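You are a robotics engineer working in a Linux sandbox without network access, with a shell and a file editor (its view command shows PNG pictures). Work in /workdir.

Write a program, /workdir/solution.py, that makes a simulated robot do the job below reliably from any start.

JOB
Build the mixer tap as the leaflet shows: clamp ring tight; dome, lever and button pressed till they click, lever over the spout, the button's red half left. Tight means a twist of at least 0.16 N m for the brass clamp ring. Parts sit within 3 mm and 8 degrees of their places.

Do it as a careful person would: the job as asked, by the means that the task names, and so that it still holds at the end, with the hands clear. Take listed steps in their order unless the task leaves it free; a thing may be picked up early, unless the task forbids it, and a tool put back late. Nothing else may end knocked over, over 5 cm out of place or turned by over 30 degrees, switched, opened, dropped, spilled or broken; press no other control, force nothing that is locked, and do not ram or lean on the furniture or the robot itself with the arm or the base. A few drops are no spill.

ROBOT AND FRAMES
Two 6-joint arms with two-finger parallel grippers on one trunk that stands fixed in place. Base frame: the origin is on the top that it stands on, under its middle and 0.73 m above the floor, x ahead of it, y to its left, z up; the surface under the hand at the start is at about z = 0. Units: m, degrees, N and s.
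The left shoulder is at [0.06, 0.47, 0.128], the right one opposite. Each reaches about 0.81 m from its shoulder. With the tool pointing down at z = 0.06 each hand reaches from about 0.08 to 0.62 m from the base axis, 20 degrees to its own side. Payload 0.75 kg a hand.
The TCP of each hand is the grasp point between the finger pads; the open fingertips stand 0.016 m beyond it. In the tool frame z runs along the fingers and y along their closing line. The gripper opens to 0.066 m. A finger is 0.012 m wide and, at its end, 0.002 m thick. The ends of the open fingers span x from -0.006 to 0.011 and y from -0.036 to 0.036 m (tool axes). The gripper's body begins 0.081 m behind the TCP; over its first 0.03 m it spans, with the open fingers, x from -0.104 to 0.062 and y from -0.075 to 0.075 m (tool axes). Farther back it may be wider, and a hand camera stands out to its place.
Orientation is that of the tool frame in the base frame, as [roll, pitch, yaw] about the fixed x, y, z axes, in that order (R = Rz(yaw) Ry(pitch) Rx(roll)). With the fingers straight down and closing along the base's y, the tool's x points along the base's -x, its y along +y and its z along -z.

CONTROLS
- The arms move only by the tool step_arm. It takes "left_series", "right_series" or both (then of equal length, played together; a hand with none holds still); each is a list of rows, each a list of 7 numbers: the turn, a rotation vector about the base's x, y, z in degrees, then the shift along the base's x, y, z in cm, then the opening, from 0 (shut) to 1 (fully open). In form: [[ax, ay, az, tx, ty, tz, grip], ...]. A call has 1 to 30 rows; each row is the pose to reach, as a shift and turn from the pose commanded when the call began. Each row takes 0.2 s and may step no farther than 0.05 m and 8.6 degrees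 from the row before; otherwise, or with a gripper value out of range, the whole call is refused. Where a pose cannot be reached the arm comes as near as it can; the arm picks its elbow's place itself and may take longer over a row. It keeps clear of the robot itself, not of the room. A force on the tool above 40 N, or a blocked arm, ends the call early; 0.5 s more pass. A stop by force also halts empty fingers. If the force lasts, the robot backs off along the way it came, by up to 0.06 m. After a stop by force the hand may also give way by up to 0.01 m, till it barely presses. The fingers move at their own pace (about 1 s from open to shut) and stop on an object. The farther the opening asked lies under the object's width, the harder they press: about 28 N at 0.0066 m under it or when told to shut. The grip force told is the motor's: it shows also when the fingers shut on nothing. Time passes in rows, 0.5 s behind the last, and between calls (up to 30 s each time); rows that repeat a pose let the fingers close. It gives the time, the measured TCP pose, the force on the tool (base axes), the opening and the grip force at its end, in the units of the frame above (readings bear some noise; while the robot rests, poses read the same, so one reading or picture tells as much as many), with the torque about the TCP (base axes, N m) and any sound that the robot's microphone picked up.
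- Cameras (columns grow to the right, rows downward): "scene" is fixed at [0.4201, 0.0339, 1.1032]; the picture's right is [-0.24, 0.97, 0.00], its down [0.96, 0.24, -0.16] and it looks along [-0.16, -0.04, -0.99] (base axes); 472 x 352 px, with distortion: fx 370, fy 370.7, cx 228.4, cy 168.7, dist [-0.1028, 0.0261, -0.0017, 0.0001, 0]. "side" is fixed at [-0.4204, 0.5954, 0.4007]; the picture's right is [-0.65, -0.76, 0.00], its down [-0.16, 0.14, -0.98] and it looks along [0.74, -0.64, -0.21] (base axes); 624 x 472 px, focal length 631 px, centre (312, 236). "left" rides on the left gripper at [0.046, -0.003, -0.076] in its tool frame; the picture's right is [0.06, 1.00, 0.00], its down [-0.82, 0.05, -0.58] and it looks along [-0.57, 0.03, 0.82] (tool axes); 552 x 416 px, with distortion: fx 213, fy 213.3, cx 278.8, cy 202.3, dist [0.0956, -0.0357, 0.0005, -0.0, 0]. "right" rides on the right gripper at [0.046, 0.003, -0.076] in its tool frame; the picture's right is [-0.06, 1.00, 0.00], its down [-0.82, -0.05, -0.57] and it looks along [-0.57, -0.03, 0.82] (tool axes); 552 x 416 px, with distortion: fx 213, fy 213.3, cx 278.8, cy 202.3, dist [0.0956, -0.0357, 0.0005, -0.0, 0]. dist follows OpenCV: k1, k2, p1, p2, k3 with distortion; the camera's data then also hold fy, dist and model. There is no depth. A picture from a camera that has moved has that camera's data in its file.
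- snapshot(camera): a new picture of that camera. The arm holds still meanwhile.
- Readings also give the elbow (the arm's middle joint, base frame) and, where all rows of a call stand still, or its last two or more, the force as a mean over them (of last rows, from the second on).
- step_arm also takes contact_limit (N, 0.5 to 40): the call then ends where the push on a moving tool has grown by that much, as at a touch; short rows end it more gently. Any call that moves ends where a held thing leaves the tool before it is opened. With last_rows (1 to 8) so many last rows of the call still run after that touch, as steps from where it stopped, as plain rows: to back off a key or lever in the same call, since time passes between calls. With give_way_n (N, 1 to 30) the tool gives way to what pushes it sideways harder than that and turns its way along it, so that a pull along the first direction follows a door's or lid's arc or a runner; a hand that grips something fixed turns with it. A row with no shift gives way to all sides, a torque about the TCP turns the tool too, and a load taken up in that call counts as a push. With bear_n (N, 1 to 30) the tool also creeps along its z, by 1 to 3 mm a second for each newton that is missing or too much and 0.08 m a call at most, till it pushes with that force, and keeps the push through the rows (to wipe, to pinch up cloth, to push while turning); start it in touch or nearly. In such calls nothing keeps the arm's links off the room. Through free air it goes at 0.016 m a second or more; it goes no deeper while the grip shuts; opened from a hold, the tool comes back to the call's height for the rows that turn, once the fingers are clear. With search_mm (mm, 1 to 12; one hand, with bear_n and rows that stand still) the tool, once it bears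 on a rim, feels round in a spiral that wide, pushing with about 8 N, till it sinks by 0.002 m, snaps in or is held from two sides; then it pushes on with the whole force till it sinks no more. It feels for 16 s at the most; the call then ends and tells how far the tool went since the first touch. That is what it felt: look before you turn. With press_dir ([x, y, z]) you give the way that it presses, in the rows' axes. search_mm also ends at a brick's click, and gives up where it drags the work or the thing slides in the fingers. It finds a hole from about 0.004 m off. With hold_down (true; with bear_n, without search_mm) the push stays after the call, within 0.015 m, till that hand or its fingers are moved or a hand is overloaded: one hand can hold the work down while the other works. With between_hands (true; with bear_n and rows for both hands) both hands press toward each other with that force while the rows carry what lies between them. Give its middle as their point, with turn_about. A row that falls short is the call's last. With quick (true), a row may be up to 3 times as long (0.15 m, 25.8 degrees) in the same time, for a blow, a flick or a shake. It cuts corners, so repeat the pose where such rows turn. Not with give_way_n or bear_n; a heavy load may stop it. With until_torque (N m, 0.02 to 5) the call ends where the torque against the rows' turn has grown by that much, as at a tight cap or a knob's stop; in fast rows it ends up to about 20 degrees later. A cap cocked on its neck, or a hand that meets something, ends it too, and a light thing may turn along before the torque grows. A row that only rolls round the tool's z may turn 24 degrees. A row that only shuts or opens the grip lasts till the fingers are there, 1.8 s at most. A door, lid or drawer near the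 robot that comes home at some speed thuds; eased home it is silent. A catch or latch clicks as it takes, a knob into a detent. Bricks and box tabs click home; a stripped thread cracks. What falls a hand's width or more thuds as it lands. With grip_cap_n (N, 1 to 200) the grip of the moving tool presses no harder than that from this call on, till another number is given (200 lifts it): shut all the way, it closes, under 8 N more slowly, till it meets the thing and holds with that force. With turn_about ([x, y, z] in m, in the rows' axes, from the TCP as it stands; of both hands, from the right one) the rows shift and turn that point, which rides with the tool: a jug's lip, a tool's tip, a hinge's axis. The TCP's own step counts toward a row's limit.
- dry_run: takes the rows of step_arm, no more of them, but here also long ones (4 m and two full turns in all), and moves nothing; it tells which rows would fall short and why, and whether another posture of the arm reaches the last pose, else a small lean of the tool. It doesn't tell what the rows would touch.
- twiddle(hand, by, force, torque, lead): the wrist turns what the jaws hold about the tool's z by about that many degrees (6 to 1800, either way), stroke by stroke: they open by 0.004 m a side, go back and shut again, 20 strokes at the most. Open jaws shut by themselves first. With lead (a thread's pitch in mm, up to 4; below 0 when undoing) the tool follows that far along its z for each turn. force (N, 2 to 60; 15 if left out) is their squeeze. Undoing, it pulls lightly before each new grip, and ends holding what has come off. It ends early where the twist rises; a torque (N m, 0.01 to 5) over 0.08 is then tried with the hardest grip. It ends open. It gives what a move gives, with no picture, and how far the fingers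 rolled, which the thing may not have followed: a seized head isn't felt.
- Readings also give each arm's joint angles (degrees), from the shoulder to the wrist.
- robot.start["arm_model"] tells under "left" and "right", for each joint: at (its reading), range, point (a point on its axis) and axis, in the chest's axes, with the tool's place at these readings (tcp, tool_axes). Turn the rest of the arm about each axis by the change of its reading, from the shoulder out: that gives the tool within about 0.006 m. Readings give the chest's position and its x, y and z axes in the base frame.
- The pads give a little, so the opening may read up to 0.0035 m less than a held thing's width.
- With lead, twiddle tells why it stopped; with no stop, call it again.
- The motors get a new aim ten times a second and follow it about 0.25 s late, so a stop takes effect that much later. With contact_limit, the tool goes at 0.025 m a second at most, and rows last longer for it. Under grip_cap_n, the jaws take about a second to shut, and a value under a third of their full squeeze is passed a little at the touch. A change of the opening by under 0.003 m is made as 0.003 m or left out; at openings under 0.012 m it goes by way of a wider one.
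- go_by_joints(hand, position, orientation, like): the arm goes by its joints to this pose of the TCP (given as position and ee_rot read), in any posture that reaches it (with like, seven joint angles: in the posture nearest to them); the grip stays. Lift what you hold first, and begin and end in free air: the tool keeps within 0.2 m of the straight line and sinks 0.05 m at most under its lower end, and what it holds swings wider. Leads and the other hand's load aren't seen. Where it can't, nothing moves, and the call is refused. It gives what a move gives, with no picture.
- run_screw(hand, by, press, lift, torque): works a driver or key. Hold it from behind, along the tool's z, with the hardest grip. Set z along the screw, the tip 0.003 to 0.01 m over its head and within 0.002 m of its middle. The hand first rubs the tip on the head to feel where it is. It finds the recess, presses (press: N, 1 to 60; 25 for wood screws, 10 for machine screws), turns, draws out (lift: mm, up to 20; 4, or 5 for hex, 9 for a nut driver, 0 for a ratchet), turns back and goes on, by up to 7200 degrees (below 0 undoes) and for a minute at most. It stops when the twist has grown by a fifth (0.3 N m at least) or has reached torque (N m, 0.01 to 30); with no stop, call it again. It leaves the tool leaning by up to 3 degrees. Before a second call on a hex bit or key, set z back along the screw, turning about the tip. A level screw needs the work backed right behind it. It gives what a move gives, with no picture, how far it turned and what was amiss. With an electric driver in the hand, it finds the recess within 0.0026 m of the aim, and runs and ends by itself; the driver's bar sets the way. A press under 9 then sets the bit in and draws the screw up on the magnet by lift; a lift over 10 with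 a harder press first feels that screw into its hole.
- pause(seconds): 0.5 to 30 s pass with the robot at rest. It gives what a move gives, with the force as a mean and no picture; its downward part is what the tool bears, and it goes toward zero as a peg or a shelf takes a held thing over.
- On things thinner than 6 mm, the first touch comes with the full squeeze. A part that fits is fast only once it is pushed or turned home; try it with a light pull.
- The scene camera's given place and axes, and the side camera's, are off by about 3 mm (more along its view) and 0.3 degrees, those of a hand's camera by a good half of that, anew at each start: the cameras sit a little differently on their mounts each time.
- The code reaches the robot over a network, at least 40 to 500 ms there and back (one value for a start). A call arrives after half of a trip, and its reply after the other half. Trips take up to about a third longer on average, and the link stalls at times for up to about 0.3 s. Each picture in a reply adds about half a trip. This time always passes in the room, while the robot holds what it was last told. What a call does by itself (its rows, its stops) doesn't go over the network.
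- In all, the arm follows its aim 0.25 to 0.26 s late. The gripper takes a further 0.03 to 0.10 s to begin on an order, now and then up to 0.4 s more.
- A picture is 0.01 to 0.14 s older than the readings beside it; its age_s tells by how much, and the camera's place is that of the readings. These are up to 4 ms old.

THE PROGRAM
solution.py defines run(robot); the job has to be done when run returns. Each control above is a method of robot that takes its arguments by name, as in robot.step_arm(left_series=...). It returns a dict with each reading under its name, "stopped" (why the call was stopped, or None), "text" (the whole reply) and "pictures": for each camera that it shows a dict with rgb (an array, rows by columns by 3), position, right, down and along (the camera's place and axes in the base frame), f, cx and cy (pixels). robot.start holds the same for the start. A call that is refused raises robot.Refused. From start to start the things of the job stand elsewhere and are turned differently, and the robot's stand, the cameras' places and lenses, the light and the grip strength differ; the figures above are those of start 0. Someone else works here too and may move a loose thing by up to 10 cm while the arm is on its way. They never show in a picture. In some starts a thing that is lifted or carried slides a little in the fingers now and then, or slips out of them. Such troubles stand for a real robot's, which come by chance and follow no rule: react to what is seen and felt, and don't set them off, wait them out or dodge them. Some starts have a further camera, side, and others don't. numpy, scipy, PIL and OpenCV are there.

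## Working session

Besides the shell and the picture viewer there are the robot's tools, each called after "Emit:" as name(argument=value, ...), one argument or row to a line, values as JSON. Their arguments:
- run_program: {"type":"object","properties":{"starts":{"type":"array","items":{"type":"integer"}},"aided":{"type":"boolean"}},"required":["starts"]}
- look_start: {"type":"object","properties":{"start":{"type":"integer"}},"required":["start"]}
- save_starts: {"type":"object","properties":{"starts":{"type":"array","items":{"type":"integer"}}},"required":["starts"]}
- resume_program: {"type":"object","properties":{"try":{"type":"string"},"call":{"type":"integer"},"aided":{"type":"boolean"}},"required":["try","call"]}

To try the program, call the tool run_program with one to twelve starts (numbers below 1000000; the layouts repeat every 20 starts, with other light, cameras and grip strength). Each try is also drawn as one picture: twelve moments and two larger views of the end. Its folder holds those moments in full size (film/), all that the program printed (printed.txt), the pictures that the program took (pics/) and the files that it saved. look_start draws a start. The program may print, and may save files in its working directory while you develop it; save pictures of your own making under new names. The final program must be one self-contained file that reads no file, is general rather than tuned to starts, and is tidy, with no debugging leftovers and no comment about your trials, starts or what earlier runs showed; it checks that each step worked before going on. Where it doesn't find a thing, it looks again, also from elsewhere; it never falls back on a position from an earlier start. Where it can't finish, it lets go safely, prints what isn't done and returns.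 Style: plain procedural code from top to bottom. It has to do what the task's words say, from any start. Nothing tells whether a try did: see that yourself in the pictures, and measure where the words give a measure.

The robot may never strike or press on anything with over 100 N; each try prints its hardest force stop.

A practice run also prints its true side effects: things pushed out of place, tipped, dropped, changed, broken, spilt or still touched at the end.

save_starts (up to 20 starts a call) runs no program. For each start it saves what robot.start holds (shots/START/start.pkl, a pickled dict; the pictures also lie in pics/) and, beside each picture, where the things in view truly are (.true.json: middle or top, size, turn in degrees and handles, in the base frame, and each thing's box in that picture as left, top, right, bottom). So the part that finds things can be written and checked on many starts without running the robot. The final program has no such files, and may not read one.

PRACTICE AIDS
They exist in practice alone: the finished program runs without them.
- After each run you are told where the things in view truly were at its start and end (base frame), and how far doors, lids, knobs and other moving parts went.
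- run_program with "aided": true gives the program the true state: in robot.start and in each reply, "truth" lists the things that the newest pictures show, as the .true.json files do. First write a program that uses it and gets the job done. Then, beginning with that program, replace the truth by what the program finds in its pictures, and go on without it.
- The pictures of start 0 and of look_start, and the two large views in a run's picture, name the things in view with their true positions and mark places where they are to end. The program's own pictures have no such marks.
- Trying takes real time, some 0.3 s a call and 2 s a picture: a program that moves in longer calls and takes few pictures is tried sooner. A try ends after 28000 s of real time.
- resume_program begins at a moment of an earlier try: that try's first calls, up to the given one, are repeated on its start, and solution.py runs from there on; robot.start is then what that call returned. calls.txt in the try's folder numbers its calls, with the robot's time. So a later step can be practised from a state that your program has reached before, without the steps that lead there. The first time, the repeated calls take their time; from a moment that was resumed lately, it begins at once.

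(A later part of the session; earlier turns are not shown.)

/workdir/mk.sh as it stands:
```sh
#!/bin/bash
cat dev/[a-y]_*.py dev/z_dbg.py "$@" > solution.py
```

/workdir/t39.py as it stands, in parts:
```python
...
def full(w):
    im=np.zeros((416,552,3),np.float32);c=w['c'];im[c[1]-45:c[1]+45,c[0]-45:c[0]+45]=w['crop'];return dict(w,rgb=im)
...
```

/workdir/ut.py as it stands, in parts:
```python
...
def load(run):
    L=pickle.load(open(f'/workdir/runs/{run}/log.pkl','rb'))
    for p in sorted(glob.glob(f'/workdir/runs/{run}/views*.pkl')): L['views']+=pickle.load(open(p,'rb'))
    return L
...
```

```bash
cd /workdir && grep -n "^def " solution.py | sed -n '/def sight_in_tube/,$p'; sed -n '/^def sight_on_tap/,$p' solution.py | head -420
```

```text
1491:def sight_in_tube(room):
1500:def sight_on_tap(room, name):
1528:def take(room, arm, name, grip, width, opening):
1560:def check_held(arm):
1565:def held_pose(arm):
1569:def sight_held(arm, view):
1586:def line_up(room, arm, goal):
1607:def put_on(room, arm, goal):
1634:def let_go(room, arm):
1645:def free_places(room, name, pose, count=14):
1658:def put_down(room, arm, goal):
1665:def lying_poses(name, across):
1672:def spare_place(room, arm):
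1684:def level_grips(name, pose, height, width, leans, slant):
1693:def easiest_way(room, name, widths, grips, plain, goals):
1710:def choose_way(room, name, height, width, goals):
1734:def set_upright(room, name):
1748:def bring(room, name):
1760:def press_home(room, name):
1786:def straighten(room):
1817:def screw_down(room):
1848:def recover(room):
1873:def is_placed(room, name, pose):
1883:def fasten(room, name):
1899:def advance(room, name, near_tap):
1919:def fit(room, name):
1942:def withdraw(room):
1954:def run(robot):
def sight_on_tap(room, name):
    """The part's pose if it is on the tap, however badly; else None."""
    if name == "waste rod":
        return sight_in_tube(room)
    spec, seat, turning = PARTS[name], seat_of(room, name), turning_of(name)
    resting = at_height(seat, spec["release"]) if name in ("foot seal", "clamp ring") else seat
    view, arm = look_at(room, middle_of(name, resting), 0.04 + spec["model"]["middle"][2], (0, -15, 15, -30))
    sight_board(arm, view)
    view["in the way"] = [(BODY, room["tap"])]
    straight = [at_height(seat, z) for z in np.arange(spec["seat"] + 0.003, spec["gate"] + 0.002, 0.005)]
    beyond_doubt = 0.27 if name == "foot seal" else 0.55
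    for guesses, edges, colours in ((straight, beyond_doubt, 0.37), (perches(room, view, name), 0.48, 0.58),
                                    (straight, 0.27, 0.37)):
        pose, share = best_fit(view, spec["model"], resting, leeway((0.8, 0.8, 2.5), (1, 1, turning)), guesses,
                               leeway((3, 3, 3), (8, 8, 2 * turning)), spec["model"]["middle"][2])
        pose = red_side(view, name, pose)
        shown = likeness(view, spec["model"], pose, margin=False)[0][0]
        if name == "lever":
            shown -= likeness(view, LIMITER, room["places"]["limiter ring"], margin=False)[0][0]
        if share > edges and shown > colours:
            return pose
        if name == "foot seal" and share_of(view, DARK, ground_grid(seat_of(room, name, "gate"), 0.012, 0.001)) > 0.15:
            return seat
    return None


# ---------------------------------------------------------------- handling

def take(room, arm, name, grip, width, opening):
    """Picks the part up from where it was seen last, by a grip of that width."""
    spec, pose = PARTS[name], room["places"][name]
    clear = highest(name, pose) - apply(pose @ grip, [0, 0, FINGERTIP])[2]
    arm["grip"] = min(1.0, opening / 0.066)
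    travel(room, arm, raised(pose @ grip, clear + 0.035))
    for above in (clear + 0.008, min(clear, 0.008)):
        pose = room["places"][name] = sight_part(room, look(arm), name, pose)
        move(arm, raised(pose @ grip, above + 0.003), 0.012)
        settle(arm, raised(pose @ grip, above), near=1.2 * MM, level=5 * MM)
    room["times"][name, "taken"] += 1
    settle(arm, pose @ grip, near=0.9 * MM, tries=5)
    pose = room["places"][name] = sight_part(room, look(arm), name, pose)
    if np.any(np.abs((inverse(true_pose(arm)) @ pose @ grip)[:3, 3]) > [4 * MM, 7 * MM, 4 * MM]):
        raise Setback("the fingers did not get round it")
    held = inverse(true_pose(arm)) @ pose
    held[1, 3] -= apply(held @ grip, PAD)[1]
    if name == "cartridge" and width == spec["width"]:   # the fingers square its stem up
        held = held @ spin(wrapped(np.arctan2(-held[1, 0], held[1, 1]), np.pi / 2))
    set_grip(arm, 0, grip_cap_n=spec["squeeze"])
    arm["held"] = dict(name=name, pose=held, anchor=held, width=width, pad=apply(grip, PAD)[2])
    del room["places"][name]
    check_held(arm)
    rise = 0.045 if lowest(name, pose) < 2 * BOARD_TOP else spec["over"] + 0.012 - pose[2, 3]
    if name == "waste rod" and tilt(pose) < FALLEN:   # the mouth of its stand sets it straight in the fingers
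        move(arm, at_height(pose, STAND_TOP - 0.012) @ inverse(held), 0.008)
        settle(arm, at_height(pose, STAND_TOP - 0.006), held, 0.5 * MM, 2 * MM)
        rise = 0.024
    move(arm, raised(true_pose(arm), rise), 0.015)
    sight_held(arm, look(arm))


def check_held(arm):
    if not 0.75 * arm["held"]["width"] - 1 * MM < arm["width"] < arm["held"]["width"] + 4 * MM:
        raise Setback("it is not in the fingers")


def held_pose(arm):
    return true_pose(arm) @ arm["held"]["pose"]


def sight_held(arm, view):
    """Finds how the part lies in the fingers now."""
    check_held(arm)
    held = arm["held"]
    guess = view["tool"] @ held["anchor"]
    frame = guess @ spin(np.arctan2(-held["anchor"][1, 0], held["anchor"][1, 1]))   # y along the closing line
    turning = 4 if held["name"] == "lever" else 0.1
    spread, wider = leeway((0.7, 0.5, 2), (1, 1.3, turning), frame), leeway((4, 0.6, 4), (1.5, 8, 2 * turning), frame)
    pose, share = best_fit(view, PARTS[held["name"]]["model"], guess, spread, [guess, view["tool"] @ held["pose"]],
                           wider, held["pad"])
    pose = red_side(view, held["name"], pose)
    if share > 0.35:
        held["pose"] = inverse(view["tool"]) @ pose
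        if np.any(np.abs(difference(pose, guess)) > np.repeat([3 * MM, 3 * DEG], 3)):
            held["anchor"] = held["pose"]


def line_up(room, arm, goal):
    """Brings the held part to the goal, by the look of both. Gives the goal as the arm reckons it."""
    view, offset = look_at_tap(arm)
    sight_held(arm, view)
    name = arm["held"]["name"]
    if name in GUIDES:
        guide, height = GUIDES[name]
        view["in the way"] = [(PARTS[name]["model"], view["tool"] @ arm["held"]["pose"]), (BODY, room["tap"])]
        spread = leeway((0.8, 0.8, 0.2), (0.1, 0.1, 1))
        pose, share = fit_part(view, PARTS[guide]["model"], room["places"][guide], spread)
        pose = pose if share > 0.4 else room["places"][guide]
        goal = shift(*(apply(pose, [0, 0, height]) - room["tap"][:3, 3])[:2]) @ goal
    goal = inverse(offset) @ goal
    if tilt(held_pose(arm)) > 15 * DEG:
        raise Setback("it has turned in the fingers")
    if tilt(held_pose(arm)) > 2.5 * DEG:
        move(arm, raised(goal, 0.005) @ inverse(arm["held"]["pose"]), 0.008)
    settle(arm, goal, arm["held"]["pose"], 0.5 * MM, 2 * MM)
    return goal


def put_on(room, arm, goal):
    """Takes the held part to the tap and lowers it into its place, feeling round where it stands on a rim."""
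    held = arm["held"]
    name, spec = held["name"], PARTS[held["name"]]
    travel(room, arm, at_height(goal, spec["over"] + 0.02) @ inverse(held["pose"]))
    sight_held(arm, look_at_tap(arm)[0])
    if spec["over"] > spec["gate"] + 0.01:
        settle(arm, at_height(goal, spec["over"] + 0.015), held["pose"], 1.5 * MM, 8 * MM)
    move(arm, at_height(goal, spec["gate"] + 0.012) @ inverse(held["pose"]), 0.008)
    settle(arm, at_height(goal, spec["gate"] + 0.006), held["pose"], 1.5 * MM, 3 * MM)
    pattern = np.array([(0, 0), (0, 0), (1, 0), (-1, 0), (0, 1), (0, -1), (2, 1), (-2, -1), (-1, 2), (1, -2)])
    for aside in pattern * (1.8 if name == "waste rod" else 1) * MM:   # the rod's foot is far from the fingers
        aim, clicks = line_up(room, arm, shift(*aside) @ at_height(goal, spec["gate"] + 0.003)), arm["clicks"]
        dip(arm, held_pose(arm)[2, 3] - max(spec["release"], spec["gate"] - 0.0055))
        straight = name != "cartridge" or sink(arm, at_height(aim, spec["seat"] - 0.004) @ inverse(held["pose"]), 28)
        sight_held(arm, look(arm))
        if straight and held_pose(arm)[2, 3] < spec["inside"]:
            if name != "cartridge" and held_pose(arm)[2, 3] > spec["release"] + 0.004:
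                sink(arm, at_height(aim, spec["release"]) @ inverse(held["pose"]), TOUCH)
            else:
                ease_off(arm)
            if arm["clicks"] > clicks or held_pose(arm)[2, 3] < min(spec["inside"] + 1 * MM, spec["release"] + 0.016):
                return let_go(room, arm)
        settle(arm, at_height(aim, max(aim[2, 3], held_pose(arm)[2, 3] + 0.003) + 0.002), held["pose"], 2 * MM, 2 * MM)
    raise Setback("it does not go in")


def let_go(room, arm):
    """Opens the fingers and lifts them clear of the part."""
    name, width = arm["held"]["name"], arm["held"]["width"]
    pose = room["places"][name] = held_pose(arm)
    arm["held"], room["looks"] = None, []
    set_grip(arm, width + RELEASE)
    move(arm, within_reach(arm, at_height(true_pose(arm), highest(name, pose) + 0.032)), 0.012)
    if arm["width"] < width:   # the fingertips have wedged themselves in the bore's mouth
        set_grip(arm, width)


def free_places(room, name, pose, count=14):
    """This pose of the part, set on the table at its clearest spots and turned every way."""
    blocks = obstacles(room, name)[1:]
    space = {(x, y): gaps(blocks, np.array([[x, y, 0, 0]])).min()
             for x in np.arange(0.1, 0.5, 0.05) for y in np.arange(-0.36, 0.37, 0.06)}
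    spots = sorted((spot for spot in space if space[spot] > 0.04),
                   key=lambda spot: 0.1 * np.hypot(spot[0] - 0.3, abs(spot[1]) - 0.25) - min(space[spot], 0.1))
    pose = shift(*-middle_of(name, pose)[:2], -lowest(name, pose)) @ pose
    corners = np.c_[PARTS[name]["model"]["corners"], np.zeros(len(PARTS[name]["model"]["corners"]))]
    places = [shift(*spot) @ spin(yaw) @ pose for spot in spots[:count] for yaw in ALL_ROUND[::2]]
    return [(place, 0.04) for place in places if gaps(blocks, carried(corners, place)).min() > 0.015]


def put_down(room, arm, goal):
    travel(room, arm, raised(goal, 0.025) @ inverse(arm["held"]["pose"]))
    settle(arm, raised(goal, 0.005), arm["held"]["pose"], 0.01, 2 * MM)
    dip(arm, held_pose(arm)[2, 3] - goal[2, 3] + 3 * MM)
    let_go(room, arm)


def lying_poses(name, across):
    """The part on its side, tipped over about a line across it unless it can only lie in its own ways."""
    if name == "lever":
        return [turn([0, angle, 0]) @ spin(roll) for angle, roll in LEVER["rests"] if angle < UPTURNED]
    return [turn(across * angle * DEG) for angle in (90, -90)]


def spare_place(room, arm):
    """Where the held part can be put down: upright or nearly, else on its side, else as it hangs."""
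    name, held = arm["held"]["name"], arm["held"]["pose"]
    standing = [turn(held[1, :3] * angle * DEG) for angle in (0, 15, -15)]
    for rest in standing + lying_poses(name, held[1, :3]) + [held_pose(arm)]:
        places = free_places(room, name, rest)
        goal = easiest(room, None, arm["width"] + RELEASE, [inverse(held)], None, places, [arm])[3]
        if goal is not None:
            return goal
    raise Setback("there is no place to put it down")


def level_grips(name, pose, height, width, leans, slant):
    """Grips of a fallen part in which the hand leans by so many degrees, positive with its camera on
    top, and the fingers close along a line that is level to within slant degrees."""
    return [grip for lean in np.array(leans) * DEG for side in (1, -1)
            for grip in grips_for(name, height, width, [side * tilt(pose) - lean])
            if abs((pose @ grip)[2, 1]) < np.sin(slant * DEG) and (pose @ grip)[2, 2] < 0
            and abs((pose @ grip)[2, 0] - np.sin(lean)) < 0.2]


def easiest_way(room, name, widths, grips, plain, goals):
    """The least strain, the arm, the grip and the goal to move the part with; and whether that is one of
    these goals and not just a spot on the table, reached by a plain grip, from which it is handier to go on."""
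    pose = room["places"][name]
    least, *way = easiest(room, name, widths, grips, (pose, 0.05), goals)
    if least > (10 if tilt(pose) > FALLEN else np.inf if name == "waste rod" else 5):
        ending, arm, grip, _ = easiest(room, name, widths, grips, None, goals)
        places = free_places(room, name, pose if tilt(pose) > FALLEN else np.eye(4), 60) if arm else []
        blocks, balls = obstacles(room, name), hand_balls(0.066)
        onward = np.array([ending + strain(arm, blocks, balls, place @ grip, 0.05) for place, _ in places])
        handy = np.flatnonzero(onward < min(onward.min(initial=np.inf) + 0.8, least - 2.5))
        first, *detour = easiest(room, name, widths, plain, (pose, 0.05), [places[k] for k in handy])
        if first + 2.5 < least:
            return first + 2.5, *detour, False
    return least, *way, True


def choose_way(room, name, height, width, goals):
    """The opening and the easiest way to move the part; in a tight corner with less opening, from more grips."""
    pose = room["places"][name]
    if tilt(pose) < FALLEN:
        grips = plain = grips_for(name, height, width, LEANS)
        many = grips_for(name, height, width, np.arange(-24, 41, 4) * DEG, np.arange(0, 360, 5) * DEG)
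    else:
        leans = (46, 40, 33) if tilt(pose) > 60 * DEG else (33, 20, 10)
        grips = level_grips(name, pose, height, width, leans, 37 if name == "lever" and tilt(pose) > UPTURNED else 12)
        plain = level_grips(name, pose, height, width, (0, 15, -15, 30, -30), 37)
        many = level_grips(name, pose, height, width, range(-40, 50, 5), 50)
    least, best = np.inf, None
    for spare, choice, handicap in ((0.02, plain, 0), (0.008, plain, 1.5), (0.008, many, 1.5)):
        widths = width + np.array([spare, -0.006, RELEASE])
        cost, *way = easiest_way(room, name, widths, grips, choice, goals)
        if cost + handicap < least:
            least, best = cost + handicap, (widths[0], *way)
        if least < 8:
            break
    if best is None:
        raise Setback("no hand can get at it")
    return best


def set_upright(room, name):
    """Takes a fallen part with the hand leaning one way and puts it down leaning the other way. An
    upturned part cannot be turned far enough in one go, and is laid on its side."""
    pose, spec = room["places"][name], PARTS[name]
    (height, width), rests = LYING_GRIPS.get(name, (spec["pad"], spec["width"])), [np.eye(4)]
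    if tilt(pose) > UPTURNED:
        height, width = min(spec["pad"], highest(name, np.eye(4)) - 0.0075), spec["width"]
        rests = lying_poses(name, None) if name == "lever" else [pose]
    goals = [place for rest in rests for place in free_places(room, name, rest)]
    opening, arm, grip, goal, direct = choose_way(room, name, height, width, goals)
    take(room, arm, name, grip, width, opening)
    put_down(room, arm, spare_place(room, arm) if direct else goal)


def bring(room, name):
    """Picks the part up and puts it on the tap, or, where that is too awkward, at a handier spot."""
    spec, pose, seat = PARTS[name], room["places"][name], seat_of(room, name, "release")
    if spec["yaw"] is None and tilt(pose) < FALLEN:
        room["places"][name] = pose @ spin(heading(seat) - heading(pose))
    yaws = ALL_ROUND if spec["yaw"] is None else [0]
    goals = [(seat @ spin(yaw), spec["over"] + 0.02 - spec["release"]) for yaw in yaws]
    opening, arm, grip, goal, direct = choose_way(room, name, spec["pad"], spec["width"], goals)
    take(room, arm, name, grip, spec["width"], opening)
    (put_on if direct else put_down)(room, arm, goal)


def press_home(room, name):
    """Pushes the part down with the fingertips, till it clicks or takes the whole force. Leaning
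    fingertips touch with a corner, which has to be over the middle; further tries go to either side."""
    spec, pose = PARTS[name], room["places"][name]
    width, height = spec["press"]
    upright = shift(*apply(pose, [0, 0, height]))
    aside = (0, 2.5 * MM, -2.5 * MM)[room["times"][name, "pressed"] % 3]
    room["times"][name, "pressed"] += 1
    grips = [hand_down([0, 0, 0], yaw) @ turn([0, -lean, 0]) @ shift(-aside - (0.011 if lean else 0.004), 0, -FINGERTIP)
             for lean in LEANS[LEANS >= 0] for yaw in ALL_ROUND]
    above = (raised(upright, 0.02), 0)
    _, arm, grip, _ = easiest(room, name, width, grips, above, [above])
    if arm is None:
        raise Setback("no hand can get at it")
    touch = upright @ grip
    arm["grip"] = width / 0.066
    travel(room, arm, at_height(touch, max(touch[2, 3], spec["over"] + 0.01) + 0.02))
    set_grip(arm, width, grip_cap_n=200)
    move(arm, raised(touch, 0.012), 0.01)
    touch = inverse(look_at_tap(arm)[1]) @ touch
    settle(arm, raised(touch, 0.005), level=2 * MM)
    dip(arm, 0.01)
    sink(arm, raised(touch, spec["seat"] - pose[2, 3] - 0.006), 33)
    move(arm, raised(touch, 0.022), 0.012)


def straighten(room):
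    """True if the button and the lever sit straight. Else it turns the button to both ends of the lever's
    play, where it slips round in the lever, and back to the middle, which brings the lever along."""
    spec, seat, button = PARTS["button"], seat_of(room, "button"), room["places"]["button"]
    grips, opening = grips_for("button", spec["pad"], spec["width"], LEANS), spec["width"] + 0.02
    _, arm, grip, _ = easiest(room, "button", opening, grips, None, [(seat, 0.03)])
    if arm is None:
        raise Setback("no hand can get at it")
    arm["grip"] = opening / 0.066
    travel(room, arm, raised(seat @ grip, 0.03))
    view, offset = look_at_tap(arm)
    button = room["places"]["button"] = refine(room, view, "button", at_height(button, spec["seat"]))[0]
    view["in the way"] = [(BUTTON, button)]
    levers = [fit_part(view, LEVER, seat_of(room, "lever") @ spin(yaw), leeway((0.8, 0.8, 0.5), (0.5, 0.5, 3)))
              for yaw in np.linspace(-LEVER_PLAY, LEVER_PLAY, 5)]
    turns = [wrapped(heading(pose) - heading(seat)) for pose in (button, max(levers, key=lambda one: one[1])[0])]
    if np.ptp([0, *turns]) < min(5 + room["times"]["button", "turned"] / 3, 7) * DEG:
        return True
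    room["times"]["button", "turned"] += 1
    axis = shift(*(inverse(offset) @ button)[:3, 3])
    move(arm, raised(axis @ spin(heading(seat)) @ grip, 0.006), 0.01)
    settle(arm, axis @ spin(heading(seat)) @ grip, near=0.9 * MM)
    set_grip(arm, 0, grip_cap_n=spec["squeeze"])
    grip = inverse(axis @ spin(turns[0])) @ true_pose(arm)
    for yaw in (LEVER_PLAY, 0, -LEVER_PLAY, 0):
        move(arm, axis @ spin(yaw) @ grip, 0.005, TOUCH)   # bearing down a little keeps it in its catch
    set_grip(arm, opening)
    move(arm, raised(true_pose(arm), 0.03), 0.012)
    return False


def screw_down(room):
    """Turns the clamp ring clockwise, stroke by stroke; True once it is tight. A ring that binds in
    the first strokes may only be cocked, and does not count as tight yet."""
    axis = room["tap"][:3, 3]
    arm = min(room["arms"], key=lambda one: np.linalg.norm(one["points"][1] - axis))
    start = hand_down(axis + [0, 0, 0.131], bearing(arm, axis) + 120 * DEG) @ shift(-1 * MM)
    arm["grip"] = 1.0
    travel(room, arm, within_reach(arm, raised(start, 0.045)), "cartridge")
    clockwise = -np.sign(forward(arm, arm["joints"])[1][5, 5]) * np.eye(6)[5]
    twist = 0.0
    for _ in range(8):
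        move(arm, raised(start, 0.002), 0.012)
        settle(arm, start, near=1 * MM, level=2 * MM)
        set_grip(arm, 0, grip_cap_n=200)
        if abs(arm["width"] - PARTS["clamp ring"]["width"]) > 5 * MM:
            raise Setback("the fingers did not get round it")
        before = fine_joints(arm)
        if not drive(arm, before + clockwise * 228 * DEG, until_torque=0.2):
            for _ in range(8):
                play_rows(arm, [[0, 0, 0, 0, 0, -k * DEG] for k in (1, 2)])
                twist = max(twist, arm["twist"])
                if twist > 0.36:
                    break
        set_grip(arm, 0.066)
        room["times"]["clamp ring", "turned"] += 1
        if twist > 0.26:
            break
    move(arm, within_reach(arm, raised(true_pose(arm), 0.045)), 0.012)
    return twist > 0.26 and room["times"]["clamp ring", "turned"] >= 4


def recover(room):
    """After a setback: lifts the hand at work, and puts down what it still holds."""
    for arm in room["arms"]:
        if arm["parked"]:
            continue
        arm["snags"].append(true_pose(arm))
        ease_off(arm)
        held = arm["held"]
        if held and arm["width"] < 3 * MM:
            room["places"][held["name"]] = raised(held_pose(arm), -lowest(held["name"], held_pose(arm)))
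            held = arm["held"] = None
        if not held and arm["grip"] == 0:
            set_grip(arm, arm["width"] + 0.02)
        pose = true_pose(arm)
        height = 0.2 if apart(pose, room["tap"]) < 0.07 else 0.1
        if held and apart(pose, room["tap"]) < 0.07:
            height = pose[2, 3] + PARTS[held["name"]]["over"] + 0.01 - lowest(held["name"], held_pose(arm))
        if pose[2, 3] < height:
            move(arm, within_reach(arm, at_height(pose, height)), 0.012)
        if held:
            put_down(room, arm, spare_place(room, arm))


# ---------------------------------------------------------------- the job

def is_placed(room, name, pose):
    """Whether the part sits on the tap so that it only has to be pressed or screwed home."""
    spec, seat = PARTS[name], seat_of(room, name)
    if name == "foot seal":   # the cartridge pushes it down the bore
        return apart(pose, seat) < 4 * MM
    return (apart(pose, seat) < 3.5 * MM and pose[2, 3] < min(spec["inside"], spec["release"] + 0.012) + 1 * MM
            and tilt(pose) < 8 * DEG
            and (spec["yaw"] is None or abs(wrapped(heading(pose) - heading(seat))) < 12 * DEG))


def fasten(room, name):
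    """Presses or screws the placed part home; True if it is fast."""
    def clicked():
        return sum(arm["clicks"] for arm in room["arms"]) > CLICKING.index(name)
    if name == "clamp ring":
        return screw_down(room)
    if name == "cartridge" and room["places"][name][2, 3] > PARTS[name]["seat"] + 0.0035:
        press_home(room, name)
        return False
    if name in CLICKING and not clicked():
        press_home(room, name)
    if name == "button" and clicked():
        return any(clicked() and straighten(room) for _ in range(3))
    return name not in CLICKING or clicked()


def advance(room, name, near_tap):
    """Finds where the part is and does the next thing that it needs; True once it is fast."""
    pose = None
    for _ in range(2 * near_tap):
        pose = sight_on_tap(room, name) if pose is None else pose
    if pose is None:
        pose = locate(room, name)
        if name == "cartridge" and tilt(pose) < FALLEN:
            pose = find_lug(room, pose)
    if pose is None or tilt(pose) > FALLEN and name != "waste rod":
        room["places"][name] = room["places"][name] if pose is None else pose
        set_upright(room, name)
        return False
    room["places"][name] = pose
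    if is_placed(room, name, pose):
        return fasten(room, name)
    bring(room, name)
    return False


def fit(room, name):
```

```bash
cd /workdir && cat > t40.py <<'E'
import glob, pickle, sys, numpy as np
for d in sorted(glob.glob('runs/%s_*'%sys.argv[1])):
    try: L=pickle.load(open(d+'/log.pkl','rb'))
    except Exception as e: print(d,e); continue
    log=L['log']
    idx=[i for i,(c,n,k,r) in enumerate(log) if 'until_torque' in k]
    h='left' if 'left_series' in log[idx[0]][2] else 'right'
    free=[log[i][3][h+'_torque'][2] for i in idx[:-1]]
    end=[log[i][3][h+'_torque'][2] for i in range(idx[-1],idx[-1]+9)]
    print(d[5:],'free-turning',free,'final',max(end))
E
python3 t40.py 047
```

```text
047_start277 free-turning [0.05, 0.03, 0.07, 0.01] final 0.36
047_start283 free-turning [0.02, 0.05, 0.04, 0.05] final 0.39
047_start286 free-turning [0.03, 0.05, 0.05, 0.06] final 0.45
047_start287 free-turning [0.08, 0.06, 0.02, 0.06] final 0.52
047_start288 free-turning [0.03, 0.05, 0.02, 0.04] final 0.35
047_start289 free-turning [0.1, 0.04, 0.05, 0.06] final 0.35
047_start290 free-turning [0.03, 0.01, 0.08, 0.02] final 0.44
047_start291 free-turning [0.03, 0.05, 0.05, 0.07] final 0.37
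047_start292 free-turning [0.08, 0.06, 0.07, 0.02] final 0.57
047_start293 free-turning [0.01, 0.06, 0.05, 0.1] final 0.38
047_start294 free-turning [0.01, 0.02, 0.04, 0.01] final 0.41
047_start295 free-turning [0.03, 0.03, 0.05, 0.07] final 0.4
```

Emit:
run_program(
  starts=[308,309,310,311,312,313,314,315,316,317,318,319],
)

```text
start 308: the program ran to its end; ended at 730 s after 505 calls; force stops 0; side effects: none; picture: runs/049_start308/film.png
truly, at the start (base frame, m): rubber foot seal middle [0.295, 0.281, 0.004], turned 111.0 degrees; tap cartridge middle [0.453, 0.263, 0.031], turned -80.0 degrees; red limiter ring middle [0.045, 0.224, 0.005], turned -145.0 degrees; pop-up waste rod middle [0.415, -0.1, 0.049], turned -90.0 degrees; brass clamp ring middle [0.383, 0.277, 0.01], turned 3.0 degrees; chrome dome middle [0.128, -0.033, 0.018], turned 70.0 degrees; tap lever middle [0.265, -0.251, 0.015], turned -33.0 degrees; hot and cold button middle [0.307, -0.112, 0.007], turned 126.0 degrees
truly, at the end (base frame, m): rubber foot seal middle [0.335, 0.1, 0.086], turned 135.0 degrees; tap cartridge middle [0.337, 0.1, 0.121], turned -89.0 degrees; red limiter ring middle [0.336, 0.1, 0.138], turned -57.0 degrees; pop-up waste rod middle [0.385, 0.1, 0.063], turned 174.0 degrees; brass clamp ring middle [0.335, 0.1, 0.116], turned 19.0 degrees; chrome dome middle [0.335, 0.1, 0.118], turned 85.0 degrees; tap lever middle [0.304, 0.101, 0.15], turned -91.0 degrees; hot and cold button middle [0.335, 0.1, 0.166], turned -88.0 degrees
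foot seal: it has moved
The tap is built.

start 309: the program ran to its end; ended at 923 s after 618 calls; force stops 1, the hardest at 41 N; side effects: none; picture: runs/049_start309/film.png
truly, at the start (base frame, m): rubber foot seal middle [0.38, 0.049, 0.004], turned 6.0 degrees; tap cartridge middle [0.296, 0.155, 0.031], turned -58.0 degrees; red limiter ring middle [0.092, 0.015, 0.005], turned -124.0 degrees; pop-up waste rod middle [0.315, -0.2, 0.049], turned -90.0 degrees; brass clamp ring middle [0.217, 0.18, 0.01], turned -146.0 degrees; chrome dome middle [0.071, -0.24, 0.018], turned -163.0 degrees; tap lever middle [0.415, -0.225, 0.015], turned 54.0 degrees; hot and cold button middle [0.361, -0.041, 0.007], turned 104.0 degrees; mixer tap leaflet middle [0.539, 0.075, 0.133], turned -86.0 degrees
truly, at the end (base frame, m): rubber foot seal middle [0.235, 0.001, 0.086], turned -23.0 degrees; tap cartridge middle [0.236, 0.0, 0.121], turned -91.0 degrees; red limiter ring middle [0.235, 0.0, 0.138], turned -91.0 degrees; pop-up waste rod middle [0.285, 0.0, 0.063], turned -132.0 degrees; brass clamp ring middle [0.235, 0.0, 0.116], turned -73.0 degrees; chrome dome middle [0.235, 0.0, 0.118], turned 64.0 degrees; tap lever middle [0.204, 0.001, 0.15], turned -92.0 degrees; hot and cold button middle [0.235, 0.0, 0.166], turned -92.0 degrees; mixer tap leaflet middle [0.539, 0.075, 0.133], turned -86.0 degrees
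cartridge: stopped in row 9 (left hand): the force on the tool passed its limit at 41 N (the readings are from after the stop); the commanded pose is now the measured one
limiter ring: no hand can get at it
limiter ring: no hand can get at it
The tap is built.

start 310: the program ran to its end; ended at 1072 s after 735 calls; force stops 0; side effects: none; picture: runs/049_start310/film.png
truly, at the start (base frame, m): rubber foot seal middle [0.148, 0.315, 0.004], turned -132.0 degrees; tap cartridge middle [0.126, 0.175, 0.031], turned -129.0 degrees; red limiter ring middle [0.32, 0.217, 0.005], turned -135.0 degrees; pop-up waste rod middle [0.265, -0.25, 0.049], turned -90.0 degrees; brass clamp ring middle [0.311, 0.094, 0.01], turned 142.0 degrees; chrome dome middle [-0.119, -0.193, 0.018], turned 33.0 degrees; tap lever middle [0.219, -0.413, 0.015], turned -22.0 degrees; hot and cold button middle [0.052, -0.213, 0.007], turned -96.0 degrees; mixer tap leaflet middle [0.481, -0.02, 0.133], turned -94.0 degrees
truly, at the end (base frame, m): rubber foot seal middle [0.185, -0.05, 0.086], turned -28.0 degrees; tap cartridge middle [0.186, -0.05, 0.121], turned -94.0 degrees; red limiter ring middle [0.185, -0.05, 0.138], turned 45.0 degrees; pop-up waste rod middle [0.235, -0.05, 0.063], turned -139.0 degrees; brass clamp ring middle [0.185, -0.05, 0.116], turned 9.0 degrees; chrome dome middle [0.185, -0.05, 0.118], turned -38.0 degrees; tap lever middle [0.154, -0.05, 0.15], turned -90.0 degrees; hot and cold button middle [0.185, -0.05, 0.166], turned -90.0 degrees
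dome: stopped in row 5 (right hand): the held thing left the tool; the commanded pose is now the measured one
The tap is built.

start 311: the program ran to its end; ended at 774 s after 473 calls; force stops 0; side effects: none; picture: runs/049_start311/film.png
truly, at the start (base frame, m): rubber foot seal middle [0.301, 0.142, 0.004], turned -101.0 degrees; tap cartridge middle [0.223, 0.31, 0.031], turned -111.0 degrees; red limiter ring middle [0.171, 0.204, 0.005], turned 175.0 degrees; pop-up waste rod middle [0.265, -0.15, 0.049], turned -90.0 degrees; brass clamp ring middle [0.146, 0.348, 0.01], turned -113.0 degrees; chrome dome middle [-0.069, -0.101, 0.018], turned -88.0 degrees; tap lever middle [0.185, -0.248, 0.015], turned 127.0 degrees; hot and cold button middle [0.239, -0.06, 0.007], turned -156.0 degrees; mixer tap leaflet middle [0.434, 0.054, 0.133], turned -90.0 degrees
truly, at the end (base frame, m): rubber foot seal middle [0.185, 0.05, 0.086], turned -5.0 degrees; tap cartridge middle [0.186, 0.05, 0.121], turned -90.0 degrees; red limiter ring middle [0.185, 0.049, 0.138], turned 147.0 degrees; pop-up waste rod middle [0.235, 0.05, 0.063], turned 173.0 degrees; brass clamp ring middle [0.185, 0.05, 0.116], turned -113.0 degrees; chrome dome middle [0.185, 0.05, 0.118], turned -27.0 degrees; tap lever middle [0.154, 0.05, 0.15], turned -91.0 degrees; hot and cold button middle [0.185, 0.05, 0.166], turned -90.0 degrees; mixer tap leaflet middle [0.434, 0.054, 0.133], turned -90.0 degrees
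The tap is built.

start 312: the program ran to its end; ended at 751 s after 536 calls; force stops 0; side effects: none; picture: runs/049_start312/film.png
truly, at the start (base frame, m): rubber foot seal middle [0.14, 0.31, 0.004], turned -37.0 degrees; tap cartridge middle [0.103, 0.171, 0.031], turned 163.0 degrees; red limiter ring middle [0.339, -0.05, 0.005], turned -127.0 degrees; pop-up waste rod middle [0.315, -0.2, 0.049], turned -90.0 degrees; brass clamp ring middle [0.215, 0.228, 0.01], turned 176.0 degrees; chrome dome middle [0.048, -0.184, 0.018], turned 79.0 degrees; tap lever middle [0.221, -0.41, 0.015], turned 19.0 degrees; hot and cold button middle [0.316, -0.23, 0.007], turned 8.0 degrees; mixer tap leaflet middle [0.519, 0.045, 0.133], turned -89.0 degrees
truly, at the end (base frame, m): rubber foot seal middle [0.235, 0.0, 0.086], turned -150.0 degrees; tap cartridge middle [0.236, 0.0, 0.121], turned -90.0 degrees; red limiter ring middle [0.234, 0.0, 0.138], turned -36.0 degrees; pop-up waste rod middle [0.285, 0.0, 0.063], turned -132.0 degrees; brass clamp ring middle [0.235, 0.0, 0.116], turned 56.0 degrees; chrome dome middle [0.235, -0.001, 0.118], turned -55.0 degrees; tap lever middle [0.204, 0.0, 0.15], turned -91.0 degrees; hot and cold button middle [0.235, 0.0, 0.166], turned -90.0 degrees
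foot seal: it has moved
The tap is built.

start 313: the program ran to its end; ended at 952 s after 536 calls; force stops 0; side effects: none; picture: runs/049_start313/film.png
truly, at the start (base frame, m): rubber foot seal middle [0.374, 0.374, 0.004], turned 131.0 degrees; tap cartridge middle [0.519, 0.362, 0.031], turned 46.0 degrees; red limiter ring middle [0.171, 0.11, 0.005], turned -132.0 degrees; pop-up waste rod middle [0.465, -0.15, 0.049], turned -90.0 degrees; brass clamp ring middle [0.351, 0.229, 0.01], turned 93.0 degrees; chrome dome middle [0.227, -0.046, 0.018], turned 13.0 degrees; tap lever middle [0.467, -0.294, 0.015], turned -77.0 degrees; hot and cold button middle [0.508, 0.012, 0.007], turned -163.0 degrees
truly, at the end (base frame, m): rubber foot seal middle [0.385, 0.05, 0.086], turned -4.0 degrees; tap cartridge middle [0.387, 0.05, 0.121], turned -94.0 degrees; red limiter ring middle [0.385, 0.05, 0.138], turned 122.0 degrees; pop-up waste rod middle [0.435, 0.05, 0.063], turned 55.0 degrees; brass clamp ring middle [0.385, 0.05, 0.116], turned 80.0 degrees; chrome dome middle [0.385, 0.05, 0.118], turned -17.0 degrees; tap lever middle [0.354, 0.051, 0.15], turned -91.0 degrees; hot and cold button middle [0.385, 0.05, 0.166], turned -92.0 degrees
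cartridge: it has moved
The tap is built.

start 314: the program ran to its end; ended at 730 s after 541 calls; force stops 1, the hardest at 40 N; side effects: none; picture: runs/049_start314/film.png
truly, at the start (base frame, m): rubber foot seal middle [0.498, -0.075, 0.004], turned 147.0 degrees; tap cartridge middle [0.242, 0.243, 0.031], turned 107.0 degrees; red limiter ring middle [0.172, -0.024, 0.005], turned -90.0 degrees; pop-up waste rod middle [0.465, -0.25, 0.049], turned -90.0 degrees; brass clamp ring middle [0.395, 0.358, 0.01], turned -75.0 degrees; chrome dome middle [0.22, -0.257, 0.018], turned 171.0 degrees; tap lever middle [0.396, -0.327, 0.015], turned 101.0 degrees; hot and cold button middle [0.318, -0.192, 0.007], turned 139.0 degrees; mixer tap leaflet middle [0.664, -0.014, 0.133], turned -93.0 degrees
truly, at the end (base frame, m): rubber foot seal middle [0.385, -0.05, 0.086], turned -170.0 degrees; tap cartridge middle [0.386, -0.05, 0.121], turned -92.0 degrees; red limiter ring middle [0.384, -0.051, 0.138], turned 1.0 degrees; pop-up waste rod middle [0.435, -0.05, 0.063], turned -97.0 degrees; brass clamp ring middle [0.385, -0.05, 0.116], turned 150.0 degrees; chrome dome middle [0.385, -0.05, 0.118], turned 9.0 degrees; tap lever middle [0.354, -0.05, 0.15], turned -91.0 degrees; hot and cold button middle [0.385, -0.05, 0.166], turned -90.0 degrees
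cartridge: stopped in row 3 (right hand): the force on the tool passed its limit at 40 N (the readings are from after the stop); the commanded pose is now the measured one
The tap is built.

start 315: the program ran to its end; ended at 810 s after 542 calls; force stops 0; side effects: none; picture: runs/049_start315/film.png
truly, at the start (base frame, m): rubber foot seal middle [0.128, 0.239, 0.004], turned 116.0 degrees; tap cartridge middle [0.048, 0.079, 0.031], turned -130.0 degrees; red limiter ring middle [0.137, 0.146, 0.005], turned 43.0 degrees; pop-up waste rod middle [0.365, -0.1, 0.049], turned -90.0 degrees; brass clamp ring middle [0.33, 0.295, 0.01], turned -44.0 degrees; chrome dome middle [0.187, -0.116, 0.018], turned -126.0 degrees; tap lever middle [0.295, -0.28, 0.015], turned -11.0 degrees; hot and cold button middle [0.332, -0.048, 0.007], turned 146.0 degrees; mixer tap leaflet middle [0.588, 0.137, 0.133], turned -91.0 degrees
truly, at the end (base frame, m): rubber foot seal middle [0.285, 0.1, 0.086], turned 101.0 degrees; tap cartridge middle [0.286, 0.1, 0.121], turned -91.0 degrees; red limiter ring middle [0.284, 0.1, 0.138], turned -66.0 degrees; pop-up waste rod middle [0.335, 0.1, 0.063], turned 160.0 degrees; brass clamp ring middle [0.285, 0.1, 0.116], turned -61.0 degrees; chrome dome middle [0.285, 0.1, 0.118], turned 84.0 degrees; tap lever middle [0.253, 0.1, 0.15], turned -91.0 degrees; hot and cold button middle [0.284, 0.1, 0.166], turned -91.0 degrees; mixer tap leaflet middle [0.588, 0.137, 0.133], turned -91.0 degrees
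limiter ring: stopped in row 5 (left hand): the held thing left the tool; the commanded pose is now the measured one
The tap is built.

start 316: the program ran to its end; ended at 921 s after 673 calls; force stops 1, the hardest at 44 N; side effects: none; picture: runs/049_start316/film.png
truly, at the start (base frame, m): rubber foot seal middle [0.307, 0.216, 0.004], turned -44.0 degrees; tap cartridge middle [0.192, 0.236, 0.031], turned -116.0 degrees; red limiter ring middle [0.201, 0.361, 0.005], turned 41.0 degrees; pop-up waste rod middle [0.415, -0.2, 0.049], turned -90.0 degrees; brass clamp ring middle [0.378, 0.146, 0.01], turned -117.0 degrees; chrome dome middle [0.226, -0.21, 0.018], turned 90.0 degrees; tap lever middle [0.422, -0.34, 0.015], turned 81.0 degrees; hot and cold button middle [0.162, -0.07, 0.007], turned -133.0 degrees; mixer tap leaflet middle [0.588, 0.119, 0.133], turned -79.0 degrees
truly, at the end (base frame, m): rubber foot seal middle [0.335, 0.0, 0.086], turned 176.0 degrees; tap cartridge middle [0.336, 0.0, 0.121], turned -93.0 degrees; red limiter ring middle [0.334, 0.0, 0.138], turned 176.0 degrees; pop-up waste rod middle [0.385, 0.0, 0.063], turned 68.0 degrees; brass clamp ring middle [0.335, 0.0, 0.116], turned 110.0 degrees; chrome dome middle [0.335, 0.0, 0.118], turned -78.0 degrees; tap lever middle [0.303, 0.001, 0.15], turned -92.0 degrees; hot and cold button middle [0.334, 0.0, 0.166], turned -91.0 degrees
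foot seal: no hand can get at it
button: stopped in row 3 (right hand): the force on the tool passed its limit at 44 N (the readings are from after the stop); the commanded pose is now the measured one
The tap is built.

start 317: the program ran to its end; ended at 959 s after 610 calls; force stops 0; side effects: none; picture: runs/049_start317/film.png
truly, at the start (base frame, m): rubber foot seal middle [0.314, 0.337, 0.004], turned 150.0 degrees; tap cartridge middle [0.434, 0.266, 0.031], turned 114.0 degrees; red limiter ring middle [0.175, 0.103, 0.005], turned 27.0 degrees; pop-up waste rod middle [0.415, -0.2, 0.049], turned -90.0 degrees; brass clamp ring middle [0.475, 0.046, 0.01], turned 155.0 degrees; chrome dome middle [0.219, -0.243, 0.018], turned -15.0 degrees; tap lever middle [0.433, -0.32, 0.015], turned 135.0 degrees; hot and cold button middle [0.45, -0.143, 0.007], turned 60.0 degrees; mixer tap leaflet middle [0.642, 0.005, 0.133], turned -89.0 degrees
truly, at the end (base frame, m): rubber foot seal middle [0.335, 0.0, 0.086], turned -19.0 degrees; tap cartridge middle [0.336, 0.0, 0.121], turned -92.0 degrees; red limiter ring middle [0.335, -0.001, 0.138], turned -129.0 degrees; pop-up waste rod middle [0.385, 0.0, 0.063], turned -83.0 degrees; brass clamp ring middle [0.335, 0.0, 0.116], turned 150.0 degrees; chrome dome middle [0.335, 0.0, 0.118], turned -170.0 degrees; tap lever middle [0.304, -0.001, 0.15], turned -88.0 degrees; hot and cold button middle [0.335, 0.0, 0.166], turned -94.0 degrees
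foot seal: it has moved
clamp ring: stopped in row 4 (left hand): the held thing left the tool; the commanded pose is now the measured one
The tap is built.

start 318: the program ran to its end; ended at 894 s after 574 calls; force stops 1, the hardest at 40 N; side effects: none; picture: runs/049_start318/film.png
truly, at the start (base frame, m): rubber foot seal middle [0.141, 0.238, 0.004], turned 142.0 degrees; tap cartridge middle [0.032, 0.248, 0.031], turned -85.0 degrees; red limiter ring middle [0.34, 0.213, 0.005], turned -137.0 degrees; pop-up waste rod middle [0.365, -0.15, 0.049], turned -90.0 degrees; brass clamp ring middle [0.233, 0.241, 0.01], turned 145.0 degrees; chrome dome middle [0.189, -0.089, 0.018], turned -100.0 degrees; tap lever middle [0.255, -0.227, 0.015], turned 106.0 degrees; hot and cold button middle [0.383, -0.09, 0.007], turned 73.0 degrees; mixer tap leaflet middle [0.556, 0.114, 0.133], turned -105.0 degrees
truly, at the end (base frame, m): rubber foot seal middle [0.285, 0.051, 0.086], turned 156.0 degrees; tap cartridge middle [0.286, 0.05, 0.121], turned -91.0 degrees; red limiter ring middle [0.284, 0.05, 0.139], turned 177.0 degrees; pop-up waste rod middle [0.335, 0.05, 0.063], turned 33.0 degrees; brass clamp ring middle [0.285, 0.05, 0.116], turned 74.0 degrees; chrome dome middle [0.285, 0.05, 0.118], turned -56.0 degrees; tap lever middle [0.253, 0.05, 0.15], turned -90.0 degrees; hot and cold button middle [0.284, 0.05, 0.167], turned -91.0 degrees; mixer tap leaflet middle [0.556, 0.114, 0.133], turned -105.0 degrees
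foot seal: stopped in row 1 (left hand): the held thing left the tool; the commanded pose is now the measured one
button: it has moved
button: stopped in row 2 (left hand): the force on the tool passed its limit at 40 N (the readings are from after the stop); the commanded pose is now the measured one
The tap is built.

start 319: the program ran to its end; ended at 852 s after 596 calls; force stops 1, the hardest at 40 N; side effects: none; picture: runs/049_start319/film.png
truly, at the start (base frame, m): rubber foot seal middle [0.404, 0.017, 0.004], turned 44.0 degrees; tap cartridge middle [0.169, 0.328, 0.031], turned -3.0 degrees; red limiter ring middle [0.426, 0.151, 0.005], turned -123.0 degrees; pop-up waste rod middle [0.365, -0.15, 0.049], turned -90.0 degrees; brass clamp ring middle [0.038, 0.284, 0.01], turned -166.0 degrees; chrome dome middle [0.118, -0.087, 0.018], turned 81.0 degrees; tap lever middle [0.356, -0.265, 0.015], turned -137.0 degrees; hot and cold button middle [0.238, -0.177, 0.007], turned -162.0 degrees; mixer tap leaflet middle [0.591, 0.083, 0.133], turned -91.0 degrees
truly, at the end (base frame, m): rubber foot seal middle [0.285, 0.05, 0.086], turned 17.0 degrees; tap cartridge middle [0.286, 0.05, 0.121], turned -94.0 degrees; red limiter ring middle [0.284, 0.05, 0.138], turned -76.0 degrees; pop-up waste rod middle [0.335, 0.05, 0.063], turned 38.0 degrees; brass clamp ring middle [0.285, 0.05, 0.116], turned -89.0 degrees; chrome dome middle [0.285, 0.05, 0.118], turned 95.0 degrees; tap lever middle [0.253, 0.05, 0.15], turned -88.0 degrees; hot and cold button middle [0.284, 0.05, 0.166], turned -86.0 degrees
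clamp ring: stopped in row 1 (left hand): the force on the tool passed its limit at 40 N (the readings are from after the stop); the commanded pose is now the measured one
dome: it has moved
The tap is built.
```

```bash
cd /workdir && ls runs/049_start318/pics | tail -8; cat > t41.py <<'E'
import glob, json, sys, numpy as np, cv2, re
taps={308:(.335,.1),309:(.235,0),310:(.185,-.05),311:(.185,.05),312:(.235,0),313:(.385,.05),314:(.385,-.05),315:(.285,.1),316:(.335,0),317:(.335,0),318:(.285,.05),319:(.285,.05)}
tiles=[]
for s,(x,y) in taps.items():
    fs=sorted(glob.glob('runs/049_start%d/pics/*.png'%s)+glob.glob('runs/049_start%d/pics/*.jpg'%s))
    fs=[f for f in fs if 'left' in f or 'right' in f]
    f=fs[-1]; j=json.load(open(re.sub(r'\.(png|jpg)$','.json',f))); im=cv2.imread(f)
    # top-down rectification at the button's height; up = ahead (+x), left = robot's left (+y)
    u=np.linspace(.06,-.06,300); v=np.linspace(.04,-.08,300)
    P=np.stack([x+v[:,None]+0*u, y+u[None]+0*v[:,None], np.full((300,300),.172)],-1)-j['position']
    X,Y,Z=(P@np.array(j[k]) for k in ('right','down','along'))
    a,b=X/Z,Y/Z; r=a*a+b*b; d=j.get('dist',[0]*5); g=1+r*(d[0]+r*d[1])
    t=cv2.remap(im,(a*g*j['f']+j['cx']).astype('f4'),(b*g*j['f']+j['cy']).astype('f4'),cv2.INTER_CUBIC)
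    cv2.putText(t,str(s),(4,18),0,.6,(0,255,255),2); tiles.append(t)
cv2.imwrite('v/final12.png',np.vstack([np.hstack(tiles[i:i+4]) for i in (0,4,8)]))
E
python3 t41.py
```

```text
602_right.json
602_right.png
608_right.json
608_right.png
615_right.json
615_right.png
618_left.json
618_left.png
```

View /workdir/v/final12.png

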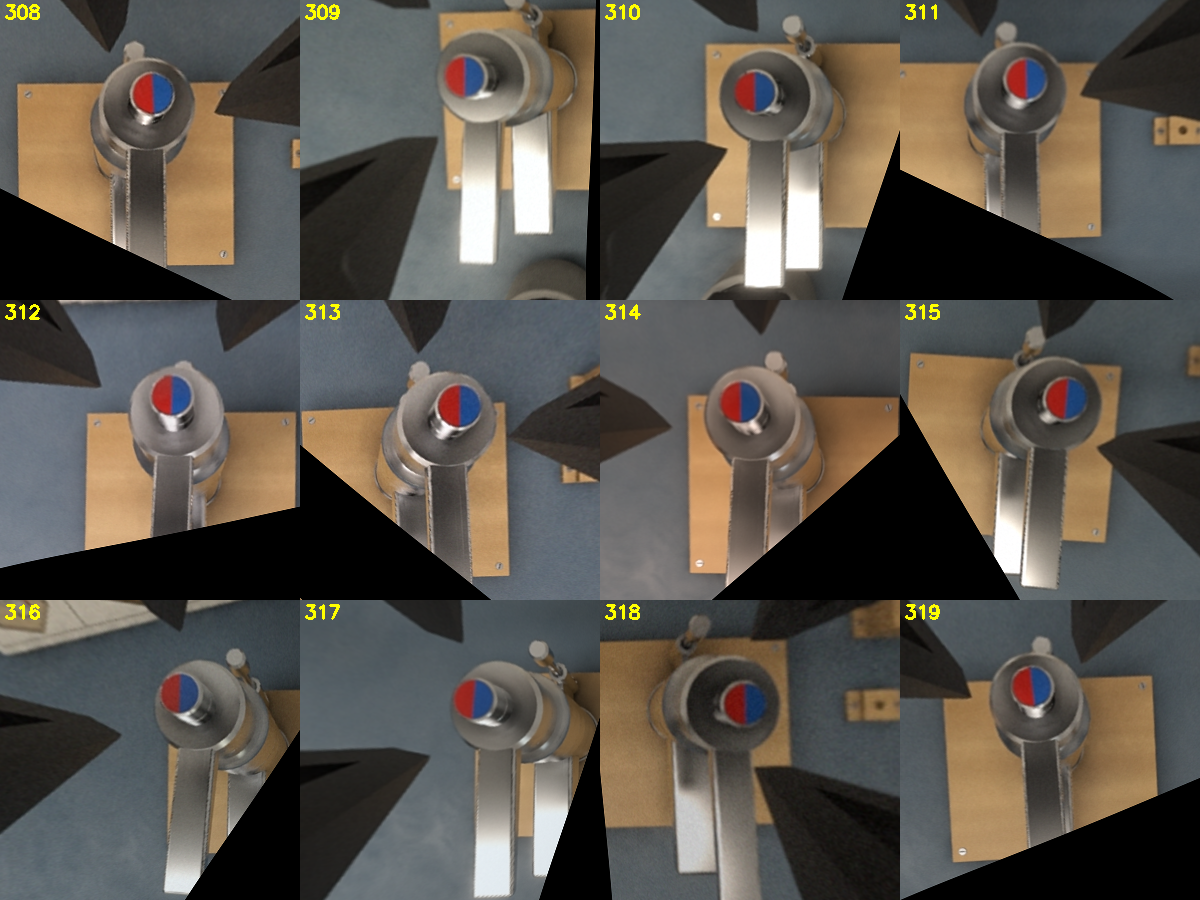

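```bash
cd /workdir && cmp solution.py runs/049_start319/solution.py && cp solution.py old/final_049.py && cp -r dev old/dev_049 && cat runs/04[89]_*/printed.txt | sed 's/stopped in row [0-9]* ([a-z]* hand): //; s/;.*//; s/(the read.*//' | sort | uniq -c | sort -rn; grep -l "left the tool" runs/04[89]_*/printed.txt | wc -l; ./mk.sh
```

```text
     24 The tap is built.
      4 dome: the held thing left the tool
      4 cartridge: it has moved
      3 foot seal: it has moved
      2 limiter ring: the held thing left the tool
      2 limiter ring: no hand can get at it
      2 clamp ring: the held thing left the tool
      2 cartridge: the force on the tool passed its limit at 41 N 
      1 waste rod: the held thing left the tool
      1 foot seal: the held thing left the tool
      1 foot seal: no hand can get at it
      1 dome: it has moved
      1 dome: it does not go in
      1 clamp ring: the force on the tool passed its limit at 40 N 
      1 clamp ring: it has moved
      1 cartridge: the force on the tool passed its limit at 40 N 
      1 button: the held thing left the tool
      1 button: the force on the tool passed its limit at 44 N 
      1 button: the force on the tool passed its limit at 40 N 
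      1 button: it has moved
9
```

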